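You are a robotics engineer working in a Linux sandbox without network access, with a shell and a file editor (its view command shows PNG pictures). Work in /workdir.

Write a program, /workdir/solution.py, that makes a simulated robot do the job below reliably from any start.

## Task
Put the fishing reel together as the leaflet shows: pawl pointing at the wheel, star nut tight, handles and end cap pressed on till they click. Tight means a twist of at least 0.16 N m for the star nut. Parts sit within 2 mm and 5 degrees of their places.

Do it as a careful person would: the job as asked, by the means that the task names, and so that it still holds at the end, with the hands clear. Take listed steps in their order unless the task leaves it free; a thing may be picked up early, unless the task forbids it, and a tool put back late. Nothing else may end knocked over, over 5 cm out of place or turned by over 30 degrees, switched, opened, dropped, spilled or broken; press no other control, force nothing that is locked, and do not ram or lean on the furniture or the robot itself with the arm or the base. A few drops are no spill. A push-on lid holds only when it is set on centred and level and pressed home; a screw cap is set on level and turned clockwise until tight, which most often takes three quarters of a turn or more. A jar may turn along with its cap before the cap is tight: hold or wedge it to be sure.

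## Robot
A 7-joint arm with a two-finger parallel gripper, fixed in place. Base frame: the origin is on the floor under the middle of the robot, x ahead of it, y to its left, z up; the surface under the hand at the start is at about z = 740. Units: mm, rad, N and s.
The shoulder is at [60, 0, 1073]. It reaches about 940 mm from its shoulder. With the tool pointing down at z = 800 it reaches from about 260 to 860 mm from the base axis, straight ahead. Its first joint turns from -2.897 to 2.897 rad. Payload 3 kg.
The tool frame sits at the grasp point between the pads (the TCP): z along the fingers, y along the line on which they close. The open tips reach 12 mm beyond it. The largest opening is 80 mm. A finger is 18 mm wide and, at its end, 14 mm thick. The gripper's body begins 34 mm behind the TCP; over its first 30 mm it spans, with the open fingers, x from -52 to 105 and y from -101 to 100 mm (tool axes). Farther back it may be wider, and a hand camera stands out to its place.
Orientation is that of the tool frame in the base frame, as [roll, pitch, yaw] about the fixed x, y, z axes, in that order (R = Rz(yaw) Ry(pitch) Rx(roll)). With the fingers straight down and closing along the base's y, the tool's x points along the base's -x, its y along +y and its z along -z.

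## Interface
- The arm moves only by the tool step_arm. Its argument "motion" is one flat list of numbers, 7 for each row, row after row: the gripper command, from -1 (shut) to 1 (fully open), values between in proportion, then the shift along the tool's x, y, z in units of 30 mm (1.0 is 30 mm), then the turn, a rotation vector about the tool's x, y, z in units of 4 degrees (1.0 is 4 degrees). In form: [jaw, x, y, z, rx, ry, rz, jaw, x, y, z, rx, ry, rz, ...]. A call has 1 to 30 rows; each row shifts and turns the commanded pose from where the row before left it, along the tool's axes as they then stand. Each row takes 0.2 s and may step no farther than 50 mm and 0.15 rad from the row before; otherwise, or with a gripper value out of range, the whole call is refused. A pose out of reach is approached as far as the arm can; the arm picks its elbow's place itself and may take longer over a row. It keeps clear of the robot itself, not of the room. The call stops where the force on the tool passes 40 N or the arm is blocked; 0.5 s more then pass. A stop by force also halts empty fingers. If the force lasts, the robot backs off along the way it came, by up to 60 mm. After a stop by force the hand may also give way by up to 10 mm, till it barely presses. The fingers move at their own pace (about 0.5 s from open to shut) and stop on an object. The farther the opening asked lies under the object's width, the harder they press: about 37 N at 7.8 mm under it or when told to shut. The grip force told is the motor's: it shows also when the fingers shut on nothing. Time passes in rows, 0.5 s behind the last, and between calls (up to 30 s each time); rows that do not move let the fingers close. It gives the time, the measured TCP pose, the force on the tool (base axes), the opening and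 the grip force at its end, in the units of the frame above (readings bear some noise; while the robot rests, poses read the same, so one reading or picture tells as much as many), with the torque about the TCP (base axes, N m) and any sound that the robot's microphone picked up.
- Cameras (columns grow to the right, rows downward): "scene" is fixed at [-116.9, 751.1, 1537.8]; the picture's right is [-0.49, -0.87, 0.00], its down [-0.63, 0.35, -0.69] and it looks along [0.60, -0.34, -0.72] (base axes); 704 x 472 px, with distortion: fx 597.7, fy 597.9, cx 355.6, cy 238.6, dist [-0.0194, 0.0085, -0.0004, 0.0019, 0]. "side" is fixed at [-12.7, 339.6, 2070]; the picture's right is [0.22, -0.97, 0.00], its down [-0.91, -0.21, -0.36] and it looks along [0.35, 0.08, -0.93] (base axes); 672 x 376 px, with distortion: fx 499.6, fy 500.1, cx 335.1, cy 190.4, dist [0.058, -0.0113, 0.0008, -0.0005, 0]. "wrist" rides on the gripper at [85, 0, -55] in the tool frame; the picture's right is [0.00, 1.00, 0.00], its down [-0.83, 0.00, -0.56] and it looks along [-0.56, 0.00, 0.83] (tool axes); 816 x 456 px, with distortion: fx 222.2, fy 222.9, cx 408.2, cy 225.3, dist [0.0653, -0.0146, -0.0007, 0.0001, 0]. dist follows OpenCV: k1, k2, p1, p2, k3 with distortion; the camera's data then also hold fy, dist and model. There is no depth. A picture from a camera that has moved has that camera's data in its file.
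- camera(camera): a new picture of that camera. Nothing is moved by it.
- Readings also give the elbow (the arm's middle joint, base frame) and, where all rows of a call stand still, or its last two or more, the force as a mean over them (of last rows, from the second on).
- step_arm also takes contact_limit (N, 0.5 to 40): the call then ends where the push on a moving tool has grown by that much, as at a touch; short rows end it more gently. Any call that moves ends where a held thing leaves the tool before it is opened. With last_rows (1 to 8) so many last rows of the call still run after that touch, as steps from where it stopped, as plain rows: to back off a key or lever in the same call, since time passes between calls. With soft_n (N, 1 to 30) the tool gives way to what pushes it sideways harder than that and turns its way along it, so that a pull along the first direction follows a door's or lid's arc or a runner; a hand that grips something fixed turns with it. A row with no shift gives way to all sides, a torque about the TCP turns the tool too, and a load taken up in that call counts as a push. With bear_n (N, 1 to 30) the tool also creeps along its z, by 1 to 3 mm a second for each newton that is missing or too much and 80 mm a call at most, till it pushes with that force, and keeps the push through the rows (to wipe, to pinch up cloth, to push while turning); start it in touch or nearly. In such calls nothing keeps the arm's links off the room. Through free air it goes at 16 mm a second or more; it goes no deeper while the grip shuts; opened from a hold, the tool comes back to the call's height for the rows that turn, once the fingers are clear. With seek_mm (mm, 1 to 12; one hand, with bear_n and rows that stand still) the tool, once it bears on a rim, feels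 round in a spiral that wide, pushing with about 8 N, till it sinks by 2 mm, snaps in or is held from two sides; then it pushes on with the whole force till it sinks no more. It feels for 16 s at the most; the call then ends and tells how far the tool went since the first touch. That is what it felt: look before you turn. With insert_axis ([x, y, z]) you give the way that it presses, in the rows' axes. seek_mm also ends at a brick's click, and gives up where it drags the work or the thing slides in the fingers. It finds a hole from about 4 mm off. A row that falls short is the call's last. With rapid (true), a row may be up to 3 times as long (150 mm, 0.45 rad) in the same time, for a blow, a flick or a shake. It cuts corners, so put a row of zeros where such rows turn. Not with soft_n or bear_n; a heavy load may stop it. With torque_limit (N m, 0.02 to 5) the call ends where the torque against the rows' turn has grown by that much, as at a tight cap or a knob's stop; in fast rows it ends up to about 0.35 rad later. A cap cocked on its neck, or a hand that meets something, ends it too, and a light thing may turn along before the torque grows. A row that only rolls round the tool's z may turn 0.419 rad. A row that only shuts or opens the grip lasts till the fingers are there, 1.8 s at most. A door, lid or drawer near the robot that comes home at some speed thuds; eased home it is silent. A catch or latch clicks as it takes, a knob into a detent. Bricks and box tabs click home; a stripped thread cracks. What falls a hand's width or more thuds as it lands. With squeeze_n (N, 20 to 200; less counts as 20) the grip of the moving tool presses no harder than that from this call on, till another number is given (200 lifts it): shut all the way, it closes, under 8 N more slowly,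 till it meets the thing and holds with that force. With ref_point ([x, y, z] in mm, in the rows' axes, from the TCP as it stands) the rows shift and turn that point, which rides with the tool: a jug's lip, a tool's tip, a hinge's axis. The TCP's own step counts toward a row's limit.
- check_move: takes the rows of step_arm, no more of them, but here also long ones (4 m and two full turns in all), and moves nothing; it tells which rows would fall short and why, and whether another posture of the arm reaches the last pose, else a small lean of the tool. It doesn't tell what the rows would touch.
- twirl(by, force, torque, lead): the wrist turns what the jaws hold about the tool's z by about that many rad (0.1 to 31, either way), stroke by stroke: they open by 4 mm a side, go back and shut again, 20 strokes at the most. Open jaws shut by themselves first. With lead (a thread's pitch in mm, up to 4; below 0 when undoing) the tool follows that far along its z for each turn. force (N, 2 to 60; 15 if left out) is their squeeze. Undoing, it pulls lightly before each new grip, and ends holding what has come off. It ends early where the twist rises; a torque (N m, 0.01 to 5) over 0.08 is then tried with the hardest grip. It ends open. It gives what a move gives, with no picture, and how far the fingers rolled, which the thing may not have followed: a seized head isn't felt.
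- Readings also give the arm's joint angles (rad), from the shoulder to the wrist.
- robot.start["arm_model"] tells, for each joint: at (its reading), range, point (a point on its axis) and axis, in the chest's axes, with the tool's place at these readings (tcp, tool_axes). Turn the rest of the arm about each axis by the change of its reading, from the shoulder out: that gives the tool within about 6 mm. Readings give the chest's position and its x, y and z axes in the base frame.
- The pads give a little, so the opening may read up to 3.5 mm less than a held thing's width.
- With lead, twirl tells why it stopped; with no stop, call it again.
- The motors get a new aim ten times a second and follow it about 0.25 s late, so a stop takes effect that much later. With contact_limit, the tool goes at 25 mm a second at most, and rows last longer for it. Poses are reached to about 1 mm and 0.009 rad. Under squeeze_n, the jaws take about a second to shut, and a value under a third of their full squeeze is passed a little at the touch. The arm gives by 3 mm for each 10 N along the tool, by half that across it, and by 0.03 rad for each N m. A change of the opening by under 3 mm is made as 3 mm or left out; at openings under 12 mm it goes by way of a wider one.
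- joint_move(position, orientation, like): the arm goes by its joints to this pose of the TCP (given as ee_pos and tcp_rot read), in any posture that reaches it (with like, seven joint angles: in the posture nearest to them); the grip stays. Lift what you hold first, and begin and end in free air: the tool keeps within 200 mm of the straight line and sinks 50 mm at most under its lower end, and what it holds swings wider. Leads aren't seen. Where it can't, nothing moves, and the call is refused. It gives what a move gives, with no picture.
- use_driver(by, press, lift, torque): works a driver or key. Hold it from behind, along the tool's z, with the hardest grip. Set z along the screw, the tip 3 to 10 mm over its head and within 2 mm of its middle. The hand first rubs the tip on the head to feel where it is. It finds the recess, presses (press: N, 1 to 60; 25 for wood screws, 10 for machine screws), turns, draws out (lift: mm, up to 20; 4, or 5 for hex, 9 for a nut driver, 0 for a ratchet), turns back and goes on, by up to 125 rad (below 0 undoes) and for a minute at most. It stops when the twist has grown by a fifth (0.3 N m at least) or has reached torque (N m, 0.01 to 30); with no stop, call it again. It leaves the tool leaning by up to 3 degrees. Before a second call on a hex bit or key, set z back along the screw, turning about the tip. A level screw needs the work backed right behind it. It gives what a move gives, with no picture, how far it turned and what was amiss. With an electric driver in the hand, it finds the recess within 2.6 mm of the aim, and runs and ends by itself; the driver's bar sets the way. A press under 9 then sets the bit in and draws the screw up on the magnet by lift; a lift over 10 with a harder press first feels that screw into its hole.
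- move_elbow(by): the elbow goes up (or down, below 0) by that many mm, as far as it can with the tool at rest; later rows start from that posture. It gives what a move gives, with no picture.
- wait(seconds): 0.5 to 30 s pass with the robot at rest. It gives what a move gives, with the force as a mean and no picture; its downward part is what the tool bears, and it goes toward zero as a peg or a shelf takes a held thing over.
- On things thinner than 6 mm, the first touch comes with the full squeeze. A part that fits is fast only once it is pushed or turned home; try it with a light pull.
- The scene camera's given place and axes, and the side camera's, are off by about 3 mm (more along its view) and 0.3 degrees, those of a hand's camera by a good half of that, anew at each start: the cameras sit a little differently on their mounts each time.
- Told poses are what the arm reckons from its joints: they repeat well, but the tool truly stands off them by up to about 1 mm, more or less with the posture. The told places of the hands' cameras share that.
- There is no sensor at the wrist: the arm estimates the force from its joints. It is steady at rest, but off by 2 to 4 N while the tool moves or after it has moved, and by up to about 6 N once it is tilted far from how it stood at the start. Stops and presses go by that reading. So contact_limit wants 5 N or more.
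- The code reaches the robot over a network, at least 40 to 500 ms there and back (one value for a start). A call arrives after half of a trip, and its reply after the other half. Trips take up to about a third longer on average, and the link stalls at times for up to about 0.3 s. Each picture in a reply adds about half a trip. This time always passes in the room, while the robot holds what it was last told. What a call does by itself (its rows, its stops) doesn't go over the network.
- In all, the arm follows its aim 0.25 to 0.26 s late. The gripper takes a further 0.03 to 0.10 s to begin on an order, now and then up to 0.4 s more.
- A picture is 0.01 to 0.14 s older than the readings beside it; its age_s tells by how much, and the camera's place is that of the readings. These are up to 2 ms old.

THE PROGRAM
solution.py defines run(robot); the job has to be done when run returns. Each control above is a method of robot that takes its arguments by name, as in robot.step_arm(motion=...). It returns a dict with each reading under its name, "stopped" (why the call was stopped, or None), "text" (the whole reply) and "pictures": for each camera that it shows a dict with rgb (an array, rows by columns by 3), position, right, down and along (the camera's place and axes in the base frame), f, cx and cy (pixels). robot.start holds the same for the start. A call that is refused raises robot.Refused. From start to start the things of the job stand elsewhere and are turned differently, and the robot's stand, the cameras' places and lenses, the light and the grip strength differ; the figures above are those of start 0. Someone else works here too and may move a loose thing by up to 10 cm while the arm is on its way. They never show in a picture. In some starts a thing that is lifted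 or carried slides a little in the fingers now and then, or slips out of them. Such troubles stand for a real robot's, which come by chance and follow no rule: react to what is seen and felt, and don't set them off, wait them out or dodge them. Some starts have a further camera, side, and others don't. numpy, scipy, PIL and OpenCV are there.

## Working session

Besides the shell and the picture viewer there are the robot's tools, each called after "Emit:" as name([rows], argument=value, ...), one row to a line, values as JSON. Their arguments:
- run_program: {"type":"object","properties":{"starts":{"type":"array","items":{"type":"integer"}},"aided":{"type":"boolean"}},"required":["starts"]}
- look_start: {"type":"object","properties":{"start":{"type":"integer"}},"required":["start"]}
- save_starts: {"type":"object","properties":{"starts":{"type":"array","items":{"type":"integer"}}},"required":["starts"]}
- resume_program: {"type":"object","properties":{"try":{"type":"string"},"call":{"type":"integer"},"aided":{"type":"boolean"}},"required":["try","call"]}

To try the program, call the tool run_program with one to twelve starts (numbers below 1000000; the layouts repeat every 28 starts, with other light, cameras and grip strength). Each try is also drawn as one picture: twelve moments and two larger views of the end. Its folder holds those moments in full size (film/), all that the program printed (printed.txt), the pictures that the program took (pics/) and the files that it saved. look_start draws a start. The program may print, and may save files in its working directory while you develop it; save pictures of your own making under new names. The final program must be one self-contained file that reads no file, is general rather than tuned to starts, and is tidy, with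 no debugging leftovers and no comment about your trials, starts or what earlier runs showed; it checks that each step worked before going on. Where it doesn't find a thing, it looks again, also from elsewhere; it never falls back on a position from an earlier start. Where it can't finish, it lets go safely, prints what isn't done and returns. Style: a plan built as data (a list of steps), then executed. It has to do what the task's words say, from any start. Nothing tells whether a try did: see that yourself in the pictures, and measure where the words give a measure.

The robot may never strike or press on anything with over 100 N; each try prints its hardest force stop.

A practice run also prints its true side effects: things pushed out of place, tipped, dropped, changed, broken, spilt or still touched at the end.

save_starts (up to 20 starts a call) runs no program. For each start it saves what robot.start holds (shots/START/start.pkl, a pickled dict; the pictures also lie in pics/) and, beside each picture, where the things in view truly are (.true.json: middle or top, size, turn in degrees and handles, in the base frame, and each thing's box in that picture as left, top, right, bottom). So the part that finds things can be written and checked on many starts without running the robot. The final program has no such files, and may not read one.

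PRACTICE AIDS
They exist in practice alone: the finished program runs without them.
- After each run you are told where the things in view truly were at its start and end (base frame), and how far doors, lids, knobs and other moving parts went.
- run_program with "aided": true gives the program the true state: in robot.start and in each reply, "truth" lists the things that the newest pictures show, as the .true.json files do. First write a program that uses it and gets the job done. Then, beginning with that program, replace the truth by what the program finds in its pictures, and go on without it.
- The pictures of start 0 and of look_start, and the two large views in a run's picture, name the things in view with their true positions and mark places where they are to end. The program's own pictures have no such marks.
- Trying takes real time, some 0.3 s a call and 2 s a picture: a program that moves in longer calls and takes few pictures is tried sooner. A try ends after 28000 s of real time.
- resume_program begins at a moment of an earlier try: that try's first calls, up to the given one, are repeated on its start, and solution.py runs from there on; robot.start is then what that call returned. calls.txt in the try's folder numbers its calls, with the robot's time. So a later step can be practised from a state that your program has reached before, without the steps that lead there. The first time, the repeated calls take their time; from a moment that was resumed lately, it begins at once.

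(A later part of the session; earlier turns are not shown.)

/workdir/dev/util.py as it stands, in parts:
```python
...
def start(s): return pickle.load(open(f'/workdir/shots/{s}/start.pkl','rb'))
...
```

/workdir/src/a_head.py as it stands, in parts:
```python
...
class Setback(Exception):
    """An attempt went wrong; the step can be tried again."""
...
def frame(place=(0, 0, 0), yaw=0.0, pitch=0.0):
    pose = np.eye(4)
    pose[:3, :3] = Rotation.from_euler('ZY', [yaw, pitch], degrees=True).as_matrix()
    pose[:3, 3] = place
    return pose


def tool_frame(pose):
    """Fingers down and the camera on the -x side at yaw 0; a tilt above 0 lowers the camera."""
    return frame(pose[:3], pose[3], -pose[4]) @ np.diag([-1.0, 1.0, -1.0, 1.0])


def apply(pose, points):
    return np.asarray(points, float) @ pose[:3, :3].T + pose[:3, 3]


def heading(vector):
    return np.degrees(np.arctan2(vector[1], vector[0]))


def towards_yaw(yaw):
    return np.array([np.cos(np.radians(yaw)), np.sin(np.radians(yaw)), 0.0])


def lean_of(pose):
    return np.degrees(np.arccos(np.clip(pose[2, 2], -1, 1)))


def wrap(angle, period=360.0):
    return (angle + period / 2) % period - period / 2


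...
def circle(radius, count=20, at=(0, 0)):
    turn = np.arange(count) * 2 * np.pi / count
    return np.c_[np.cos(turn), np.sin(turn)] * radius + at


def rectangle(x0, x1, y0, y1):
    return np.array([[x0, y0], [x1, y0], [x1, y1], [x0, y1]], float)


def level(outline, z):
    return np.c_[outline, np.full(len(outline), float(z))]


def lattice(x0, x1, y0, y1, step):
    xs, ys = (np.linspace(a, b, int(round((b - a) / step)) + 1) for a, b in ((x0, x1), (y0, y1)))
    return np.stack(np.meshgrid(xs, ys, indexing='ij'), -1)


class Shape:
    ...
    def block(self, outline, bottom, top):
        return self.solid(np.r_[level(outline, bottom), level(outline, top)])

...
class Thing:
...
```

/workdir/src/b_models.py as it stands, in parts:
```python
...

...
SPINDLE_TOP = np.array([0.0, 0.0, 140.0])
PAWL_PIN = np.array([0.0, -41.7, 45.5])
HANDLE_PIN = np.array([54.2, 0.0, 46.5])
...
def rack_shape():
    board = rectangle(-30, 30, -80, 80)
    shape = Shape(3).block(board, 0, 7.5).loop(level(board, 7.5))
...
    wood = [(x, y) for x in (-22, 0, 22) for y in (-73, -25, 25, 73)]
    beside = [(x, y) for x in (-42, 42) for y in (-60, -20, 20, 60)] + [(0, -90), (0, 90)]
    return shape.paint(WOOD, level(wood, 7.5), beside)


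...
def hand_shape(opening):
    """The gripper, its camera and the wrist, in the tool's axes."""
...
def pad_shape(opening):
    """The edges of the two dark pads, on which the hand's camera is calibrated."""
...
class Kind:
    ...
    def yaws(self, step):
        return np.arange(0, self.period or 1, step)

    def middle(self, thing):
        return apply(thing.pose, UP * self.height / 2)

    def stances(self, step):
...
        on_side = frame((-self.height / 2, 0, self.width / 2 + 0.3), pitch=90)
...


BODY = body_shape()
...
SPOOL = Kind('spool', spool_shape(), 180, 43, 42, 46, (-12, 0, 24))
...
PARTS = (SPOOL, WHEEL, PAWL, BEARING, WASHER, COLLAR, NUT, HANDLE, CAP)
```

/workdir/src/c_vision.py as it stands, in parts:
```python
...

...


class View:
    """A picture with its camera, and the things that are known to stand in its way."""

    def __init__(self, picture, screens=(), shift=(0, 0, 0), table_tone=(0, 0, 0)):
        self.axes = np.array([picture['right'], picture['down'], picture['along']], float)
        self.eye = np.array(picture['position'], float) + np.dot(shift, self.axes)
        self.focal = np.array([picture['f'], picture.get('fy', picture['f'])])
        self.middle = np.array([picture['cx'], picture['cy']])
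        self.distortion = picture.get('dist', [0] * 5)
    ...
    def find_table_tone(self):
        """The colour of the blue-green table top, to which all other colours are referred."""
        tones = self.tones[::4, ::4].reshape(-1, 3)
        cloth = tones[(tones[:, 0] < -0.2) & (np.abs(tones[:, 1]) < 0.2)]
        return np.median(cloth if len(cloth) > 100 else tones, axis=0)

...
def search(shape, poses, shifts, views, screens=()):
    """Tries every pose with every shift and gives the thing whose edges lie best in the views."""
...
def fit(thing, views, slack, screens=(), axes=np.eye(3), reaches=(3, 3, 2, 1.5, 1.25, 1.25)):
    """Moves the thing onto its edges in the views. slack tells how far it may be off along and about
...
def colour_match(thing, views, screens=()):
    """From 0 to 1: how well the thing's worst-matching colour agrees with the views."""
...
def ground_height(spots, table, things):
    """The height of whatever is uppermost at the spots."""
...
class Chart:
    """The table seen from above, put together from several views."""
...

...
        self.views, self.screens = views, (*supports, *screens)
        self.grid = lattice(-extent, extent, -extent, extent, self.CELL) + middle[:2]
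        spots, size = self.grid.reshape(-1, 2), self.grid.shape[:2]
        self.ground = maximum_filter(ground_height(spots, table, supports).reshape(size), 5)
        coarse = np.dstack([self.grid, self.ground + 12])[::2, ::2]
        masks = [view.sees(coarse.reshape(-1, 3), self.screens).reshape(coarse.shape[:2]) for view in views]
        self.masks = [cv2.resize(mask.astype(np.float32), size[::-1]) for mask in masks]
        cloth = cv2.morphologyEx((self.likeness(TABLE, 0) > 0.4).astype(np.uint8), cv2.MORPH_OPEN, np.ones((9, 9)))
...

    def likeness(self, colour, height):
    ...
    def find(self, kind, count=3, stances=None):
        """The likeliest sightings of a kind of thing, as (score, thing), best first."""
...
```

```bash
cd /workdir && cat > src/d_arm.py <<'E'

# ---------------------------------------------------------------- the arm

def between(start, goal, stride, turn):
    """Tool poses in even steps from start, which is left out, to goal."""
    change = goal - start
    count = int(max(np.linalg.norm(change[:3]) / stride, np.abs(change[3:]).max() / turn)) + 1
    return [start + change * step / count for step in range(1, count + 1)]


def lifted(pose, by):
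    return pose + [0, 0, by, 0, 0]


def tool_pose(point, spot, yaw, tilt):
    """The tool's pose that brings a point, given in the tool's axes, to a spot in the room."""
    return np.r_[spot - apply(tool_frame([0, 0, 0, yaw, tilt]), point), yaw, tilt]


class Arm:
    """Moves the tool, always from its measured pose. load is the held thing, in the tool's axes."""
    YAW_RANGE = (-108, 198)
    FULL_STRETCH = 700.0

    def __init__(self, robot):
        self.robot, self.reading = robot, robot.start
        self.shoulder = np.add(robot.start['chest position'], robot.start['arm_model']['point'][0])
        self.opening, self.load, self.snapped = 80.0, None, False

    @property
    def place(self):
        return np.array(self.reading['ee_pos'], float)

    @property
    def tool(self):
        tool = frame(self.place)
        tool[:3, :3] = Rotation.from_euler('xyz', self.reading['tcp_rot']).as_matrix()
        return tool

    @property
    def pose(self):
        """The yaw counts whole turns, as the last joint does."""
        tool = self.tool
        rough_yaw = heading(self.place) - np.degrees(self.reading['joint angles'][6])
        yaw = rough_yaw + wrap(heading(tool[:3, 1]) - 90 - rough_yaw)
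        return np.r_[self.place, yaw, heading([-tool[2, 2], tool[:3, 2] @ towards_yaw(yaw)])]

    @property
    def width(self):
        return self.reading['gripper_width']

    @property
    def force(self):
        return np.array(self.reading.get('mean force', self.reading['contact_force']), float)

    @property
    def held(self):
        return Thing(self.load.shape, self.tool @ self.load.pose)

    def stretch(self, pose):
        """How far the wrist is from the shoulder in this pose."""
        tool = tool_frame(pose)
        hand = apply(tool, [0, 0, -207]) - self.shoulder
        return np.hypot(hand @ tool[:3, 2], np.linalg.norm(np.cross(hand, tool[:3, 2])) - 88)

    def yaws_at(self, spot, yaws):
        """Those of the yaws, give or take whole turns, that the last joint allows over a spot."""
        least, most = heading(spot) + np.array(self.YAW_RANGE)
        return [yaw for yaw in least + (np.asarray(yaws) - least) % 360 if yaw <= most]

    def rows(self, frames, stride=45.0, turn=8.0):
        rows, last = [], self.tool
        for goal in frames:
            shift = goal[:3, 3] - last[:3, 3]
            spin = Rotation.from_matrix(last[:3, :3].T @ goal[:3, :3]).as_rotvec()
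            count = int(max(np.linalg.norm(shift) / stride, np.degrees(np.linalg.norm(spin)) / turn)) + 1
            for done in np.arange(count) / count:
                axes = last[:3, :3] @ Rotation.from_rotvec(spin * done).as_matrix()
                rows.append([self.opening / 40 - 1, *(shift @ axes / count / 30), *(np.degrees(spin) / count / 4)])
            last = goal
        return rows

    def frames(self, poses):
        corners = [self.pose, *poses]
        return [tool_frame(pose) for start, goal in zip(corners, poses) for pose in between(start, goal, 1000, 31)]

    def take_in(self, reading):
        """Notes a reply; tells whether the call ran to its end."""
        self.reading = reading
        self.snapped |= any(line.startswith('heard') and ('snap' in line or 'click' in line)
                            for line in reading['text'].splitlines())
        if self.load and self.width < 6:
            self.load = None
            raise Setback('the part slipped out of the fingers')
        return not reading['stopped'] and 'out of reach' not in reading['text']

    def send(self, rows, **options):
        return all(self.take_in(self.robot.step_arm(motion=np.ravel(rows[at:at + 30]).tolist(), **options))
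                   for at in range(0, len(rows), 30))

    def can_follow(self, poses):
        rows = self.rows(self.frames(poses), 1000, 45)
        return len(rows) <= 30 and 'every row is in reach' in self.robot.check_move(motion=np.ravel(rows).tolist())['text']

    def follow(self, poses, stride=45.0):
        if not self.send(self.rows(self.frames(poses), stride)):
            raise Setback('the arm was stopped on its way')

    def shift(self, by, stride=20.0, **options):
        return self.send(self.rows([frame(by) @ self.tool], stride), **options)

    def settle(self, pose):
        """Goes straight to a pose nearby, and takes up what the joints' friction leaves."""
        self.follow([pose], stride=15)
        for _ in range(5):
            miss = pose - self.pose
            if np.hypot(*miss[:2]) < 0.4 and abs(miss[2]) < 0.8 and np.abs(miss[3:]).max() < 0.8:
                break
            self.follow([self.pose + 0.7 * miss])

    def grip(self, opening):
        self.opening, self.load = min(opening, 80.0), None
        self.send(self.rows([self.tool]))

    def twirl(self, **options):
        self.take_in(self.robot.twirl(**options))
        self.opening = self.width
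        return self.reading['stopped'] or ''

    def picture(self):
        return self.robot.camera(camera='wrist')['pictures']['wrist']
E
cat > src/e_bench.py <<'E'

# ---------------------------------------------------------------- the bench

class Bench:
    """What is known to be on the table. The poses of the mounted parts are in the base's axes."""

    def __init__(self):
        self.base = self.rack = self.leaflet = self.table_outline = None
        self.loose = {kind: [] for kind in PARTS}
        self.mounted = {}

    @property
    def table(self):
        return self.base.place[2] if self.base else TABLE_HEIGHT

    def on_reel(self, step):
        return Thing(step.part.shape, self.base.pose @ self.mounted[step])

    def mount(self, step, thing):
        self.mounted[step] = np.linalg.inv(self.base.pose) @ thing.pose

    def fixed(self, but=None):
        return [self.base, self.rack, self.leaflet, *(self.on_reel(step) for step in self.mounted if step is not but)]

    def things(self, but=None):
        loose = [thing for things in self.loose.values() for thing in things if thing is not but]
        return self.fixed(but) + loose

    def cloud(self, but=None):
        return np.concatenate([apply(thing.pose, thing.shape.skin) for thing in self.things(but)])

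    def note(self, kind, thing):
        """A loose part has been measured: it takes the place of all that was sighted there."""
        for other, things in self.loose.items():
            things[:] = [old for old in things if np.linalg.norm(other.middle(old) - kind.middle(thing)) > 16]
        self.loose[kind].insert(0, thing)

    def is_free(self, kind, thing):
        """Whether a sighting can be of a loose part rather than of one on the reel."""
        return all(np.linalg.norm((kind.middle(thing) - self.on_reel(step).place)[:2]) > 16 for step in self.mounted)

    def post(self, step):
        """The top of the spindle or pin that the step's part goes on."""
        if step.post == 'spindle':
            return apply(self.base.pose, SPINDLE_TOP)
        if step.post == 'pawl pin':
            return apply(self.base.pose, PAWL_PIN)
        spool = next(pose for mounted, pose in self.mounted.items() if mounted.part is SPOOL)
        right, left = sorted(apply(spool, [HANDLE_PIN, HANDLE_PIN * [-1, 1, 1]]), key=lambda pin: pin[1])
        return apply(self.base.pose, left if step.post == 'left pin' else right)

    def ridges(self):
        return [self.rack.pose @ frame((0, y, RIDGE_TOP)) for y in RIDGES]

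    def rests(self, kind, spot):
        """The planes on which a part near a spot may rest: level ones, and slopes off the rack's ridges."""
        heights = ground_height(spot[:2] + circle(9, 12), self.table, self.fixed())
        planes = [frame((*spot[:2], height)) for height in np.unique([heights.min(), heights.max()])]
        for ridge in self.ridges():
            along, across, _ = apply(np.linalg.inv(ridge), spot)
            if abs(along) < 40 and abs(across) < 25 and kind.height < 10:
                planes += [ridge @ frame((along, 3.5 * side, 0), 90 * side, lean) for side in (-1, 1) for lean in (21, 29)]
        return planes

    def bears(self, kind, thing):
        """Whether a part in this pose neither floats nor cuts into what is under it."""
        if lean_of(thing.pose) > 60:
            return True
        underside = apply(thing.pose, level(np.r_[circle(4.5, 12), circle(0.35 * kind.width, 12)], 0))
        gaps = underside[:, 2] - ground_height(underside[:, :2], self.table, self.fixed())
        return gaps.min() > -2.5 and gaps[:12].min() < 3.0

    def clearance(self, pose, opening, cloud, load=None, floor=-np.inf):
        """The gap between the hand, with its load, and the table's things; the fingers may come down to floor."""
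        tool, hand = tool_frame(pose), hand_shape(round(opening))
        gap = min(BODY.gap(tool, cloud), hand.gap(tool, cloud[cloud[:, 2] > floor]),
                  apply(tool, BODY.skin)[:, 2].min() - self.table)
        if floor < self.table:
            gap = min(gap, apply(tool, hand.skin)[:, 2].min() - self.table)
        if load:
            gap = min(gap, load.shape.gap(tool @ load.pose, cloud), apply(tool @ load.pose, load.shape.skin)[:, 2].min() - self.table)
        return gap

    def free_spots(self, near):
        """Spots on the table with room for the hand all round, the nearest first."""
        spots = lattice(-700, 700, -700, 700, 25).reshape(-1, 2)
        spots = spots[np.abs(np.linalg.norm(spots, axis=1) - 520) < 130]
        spots = np.array([spot for spot in spots if cv2.pointPolygonTest(self.table_outline, tuple(spot), True) > 60])
        cloud = self.cloud()
        room = [np.min(np.linalg.norm(cloud[:, :2] - spot, axis=1) - np.minimum(cloud[:, 2] - self.table, 50)) for spot in spots]
        cost = np.linalg.norm(spots - near[:2], axis=1) - 10 * np.minimum(room, 70)
        return level(spots[np.argsort(cost)], self.table)


# ---------------------------------------------------------------- seeing

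class Eye:
    """Finds and measures things with the hand's camera."""

    def __init__(self, arm, bench):
        self.arm, self.bench = arm, bench
        self.shift, self.table_tone = np.zeros(3), np.zeros(3)

    def look(self):
        hand = Thing(hand_shape(round(self.arm.width)), self.arm.tool)
        return View(self.arm.picture(), [hand], self.shift, self.table_tone)

    def calibrate(self):
        """Finds where the camera truly sits from the open fingers in its picture."""
        view, tool = View(self.arm.picture()), self.arm.tool
        shifts = np.array(list(itertools.product(np.arange(-5.6, 5.7, 0.7), repeat=3)))
        pads, support = fit(search(pad_shape(self.arm.width), [tool], shifts, [view]), [view], (5, 5, 5, 0, 0, 0))
        if support < 0.5:
            raise Setback('the fingers are not seen')
        self.shift, self.table_tone = view.axes @ (tool[:3, 3] - pads.place), view.find_table_tone()

    def chart(self, views, middle, extent):
        base, rack, leaflet, *mounted = self.bench.fixed()
        return Chart(views, middle, extent, self.bench.table, [base, rack, *mounted], [leaflet])

    def refit(self, thing, view, screens):
        """A thing that stands level, measured anew; None where it is not seen."""
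        shifts = level(lattice(-3, 3, -3, 3, 0.75).reshape(-1, 2), 0)
        thing = search(thing.shape, [thing.pose], shifts, [view], screens)
        thing, support = fit(thing, [view], (1.5, 1.5, 0.3, 0, 0, 1.5), screens)
        return thing if support > 0.3 else None

    def refit_reel(self, view, hiding=()):
        bench = self.bench
        base = self.refit(bench.base, view, [*bench.fixed()[1:], *hiding])
        bench.base = base or bench.base
        for step in [step for step in bench.mounted if step.part is SPOOL]:
            screens, spool = [*bench.fixed(step), *hiding], bench.on_reel(step)
            spool = search(SPOOL.shape, [spool.pose @ frame(yaw=turn) for turn in np.arange(-90, 90, 1.5)], NO_SHIFT, [view], screens)
            spool, support = fit(spool, [view], (0.15, 0.15, 0.3, 0, 0, 2), screens)
            if support > 0.3:
                bench.mount(step, spool)
        return base is not None

    def measure(self, kind, spot, view):
        """The part that rests near a spot, as (score, thing)."""
        screens, best = self.bench.fixed(), (0.0, None)
        wide, narrow = (level(lattice(-reach, reach, -reach, reach, 1).reshape(-1, 2), 0) for reach in (12, 1))
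        for plane in self.bench.rests(kind, spot):
            axes = plane[:3, :3]
            for coarse, fine in zip(kind.stances(15), kind.stances(3)):
                thing = search(kind.shape, [plane @ pose for pose in coarse], wide @ axes.T, [view], screens)
                origin = plane.copy()
                origin[:3, 3] = kind.middle(thing) - axes @ kind.middle(Thing(kind.shape, fine[0])) if kind.can_lie else thing.place
                thing = search(kind.shape, [origin @ pose for pose in fine], narrow @ axes.T, [view], screens)
                rocking = 4 if lean_of(plane) > 5 else 0.1
                thing, support = fit(thing, [view], (2, 2, 0.03, 0.1, rocking, 5), screens, axes)
                score = support * min(1.0, colour_match(thing, [view], screens) / 0.35)
                if score > best[0] and self.bench.bears(kind, thing):
                    best = score, thing
        return best

    def locate(self, kind, guess):
        """A part of this kind at the guess or else not far from it; None if there is none."""
        bench, view, spot = self.bench, self.look(), kind.middle(guess)
        if np.linalg.norm(spot - bench.rack.place) < 120:
            bench.rack = self.refit(bench.rack, view, bench.things(bench.rack)[2:]) or bench.rack
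        score, thing = self.measure(kind, spot, view)
        if score < SURE:
            for _, other in self.chart([view], spot, 150).find(kind, 2):
                if bench.is_free(kind, other):
                    score, thing = max((score, thing), self.measure(kind, kind.middle(other), view), key=lambda pair: pair[0])
        return thing if score > LIKELY else None

    def measure_load(self, view):
        """Measures how the held part lies between the fingers."""
        tool, held = self.arm.tool, self.arm.held
        shifts = level(lattice(-6, 6, -6, 6, 0.75).reshape(-1, 2), 0)[:, [0, 2, 1]] @ tool[:3, :3].T
        kept, kept_support = fit(held, [view], (1, 0.3, 0.03, 0, 0.3, 2), (), tool[:3, :3])
        rocked = [tool @ frame(pitch=pitch) @ self.arm.load.pose for pitch in range(-24, 25, 4)]
        slid, slid_support = fit(search(held.shape, rocked, shifts, [view]), [view], (1, 0.3, 1, 0, 3, 2), (), tool[:3, :3])
        thing, support = (slid, slid_support) if slid_support > kept_support + 0.12 else (kept, kept_support)
        if support < 0.25:
            raise Setback('the part is not seen between the fingers')
        self.arm.load = Thing(held.shape, np.linalg.inv(tool) @ thing.pose)

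    def inspect(self, step):
        """The step's part as it sits on its post; None if it is not there."""
        bench, kind, view = self.bench, step.part, self.look()
        bench.mounted.pop(step, None)
        self.refit_reel(view)
        post, screens = bench.post(step), bench.fixed()
        foot = (*post[:2], bench.table + step.seat)
        shifts = np.outer(np.arange(-1.5, post[2] - foot[2] + 1, 0.5), UP)
        thing = search(kind.shape, [frame(foot, yaw) for yaw in kind.yaws(2)], shifts, [view], screens)
        thing, support = fit(thing, [view], (0.1, 0.1, 2, 1, 1, 5), screens)
        if support * min(1.0, colour_match(thing, [view], screens) / 0.35) < LIKELY:
            return None
        bench.mount(step, thing)
        return thing
E
python3 - <<'E'
import re
p='/workdir/src/b_models.py'; s=open(p).read()
s=s.replace("SPINDLE_TOP = np","TABLE_HEIGHT = 740.0\nRIDGES, RIDGE_TOP = (-50, 0, 50), 15.0\nSPINDLE_TOP = np")
s=s.replace("""    for y in (-50, 0, 50):
        shape.block(rectangle(-25, 25, y - 3.5, y + 3.5), 7.5, 15)""","""    for y in RIDGES:
        shape.block(rectangle(-25, 25, y - 3.5, y + 3.5), 7.5, RIDGE_TOP)""")
s=s.replace("""        upright = [frame(yaw=yaw) for yaw in self.yaws(step)]
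        if not self.can_lie:
            return [upright]
        on_side = frame((-self.height / 2, 0, self.width / 2 + 0.3), pitch=90)
        return [upright, [frame(yaw=yaw) @ on_side for yaw in np.arange(0, 360, step)]]""","""        on_side = frame((-self.height / 2, 0, self.width / 2 + 0.3), pitch=90)
        lying = [[frame(yaw=yaw + half) @ on_side for yaw in np.arange(0, 180, step)] for half in (0, 180)]
        return [[frame(yaw=yaw) for yaw in self.yaws(step)]] + (lying if self.can_lie else [])""")
s=s.replace('"""The poses in which it rests on a level surface at the origin."""','"""The poses in which it rests on a level surface at the origin, in groups that look alike."""')
open(p,'w').write(s)
p='/workdir/src/c_vision.py'; s=open(p).read()
s=s.replace("""    def __init__(self, views, middle, table, supports=(), screens=()):""","""    def __init__(self, views, middle, extent, table, supports=(), screens=()):""")
s=s.replace("lattice(-600, 600, -600, 600, self.CELL)","lattice(-extent, extent, -extent, extent, self.CELL)")
s=s.replace("""        self.on_table = np.zeros(size, np.uint8)
        if cloth.any():
            cv2.fillConvexPoly(self.on_table, cv2.convexHull(cv2.findNonZero(cloth)), 1)
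""","""        hull = cv2.convexHull(cv2.findNonZero(cloth if cloth.any() else cloth + 1))
        self.on_table = cv2.fillConvexPoly(np.zeros(size, np.uint8), hull, 1)
        self.table_outline = self.grid[hull[:, 0, 1], hull[:, 0, 0]].astype(np.float32)
""")
s=s.replace("class View:",'''NO_SHIFT = np.zeros((1, 3))
LIKELY, SURE = 0.3, 0.45


class View:''',1)
open(p,'w').write(s)
E
cat dev/e12.py
```

```text
def run(robot):
    a=Arm(robot); meta=[]; a.log=lambda *x:None
    def az(p): return np.degrees(np.arctan2(p[1],p[0]))
    def shot(tag):
        p=a.pic(); meta.append(dict(tag=tag,position=p['position'],ee=a.last['ee_pos'],rot=a.last['tcp_rot'],truth=a.truth,q=a.last['joint angles']))
        pickle.dump(meta,open('meta.pkl','wb'))
    cur=[a.p,0.]
    def go(p,yaw,tilt=0):
        p=np.array(p,float); yaw=az(p)+(yaw-az(p)+115)%360-115
        n=int(abs(yaw-cur[1])/100)+1; a.sync(); rows=[]
        for k in range(1,n+1): rows+=a.rows(cur[0]+(p-cur[0])*k/n,down(cur[1]+(yaw-cur[1])*k/n,tilt),48,.14)
        a.send(rows); cur[:]=p,yaw
    T={}
    for d in (0,35):
        z=az(a.p)*0+d; go([470*np.cos(np.radians(z)),470*np.sin(np.radians(z)),1040],z,-10); shot('over')
        for t in a.truth: T[(t['name'],*t['centre'])]=t
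    for t in robot.start['truth']: T[(t['name'],*t['centre'])]=t
    T=list(T.values())
    b=[t for t in T if 'bearing' in t['name'] and t['tilt']<2]; sy=b[0]['yaw']+90
    w=[t for t in T if 'washer' in t['name']][0]; ex=np.array([np.cos(np.radians(sy)),np.sin(np.radians(sy))]); ey=np.array([-ex[1],ex[0]])
    rack=np.array(b[0]['centre'][:2],float); rack+=ey*50*np.sign((np.array(w['centre'][:2])-rack)@ey); S=rack-40*ex-220*ey
    meta.append(dict(tag='S',S=S,yaw=sy))
    go([*S,1000],sy)
    for d in (0,-85,90,170): go([*S,905],az(S)+d); shot('base')
    go([*(S-ey*42),960],sy+90,0); go([*(S-ey*50),830],sy+90,28); shot('base'); go([*(S-ey*50),960],sy+90,0)
    for t in T:
        c=np.array(t['centre'],float); k=t['name'].split()[-1]
        if k=='leaflet' or np.hypot(*c[:2])>845 or (c[:2]-S)@ex>55: continue
        near=np.linalg.norm(c[:2]-S)<165
        y0=az(S-c[:2]) if near else sy-35
        if near and not -105<(y0-az(c)+115)%360-115<195: continue
        z=c[2]+(45 if k!='spool' else 60)
        go([*c[:2],930],y0); go([*c[:2],max(z,815 if near else 0)],y0); shot(k)
        if not near: go([*c[:2],z+25],y0+70); shot(k)
        go([*c[:2],930],cur[1])
```

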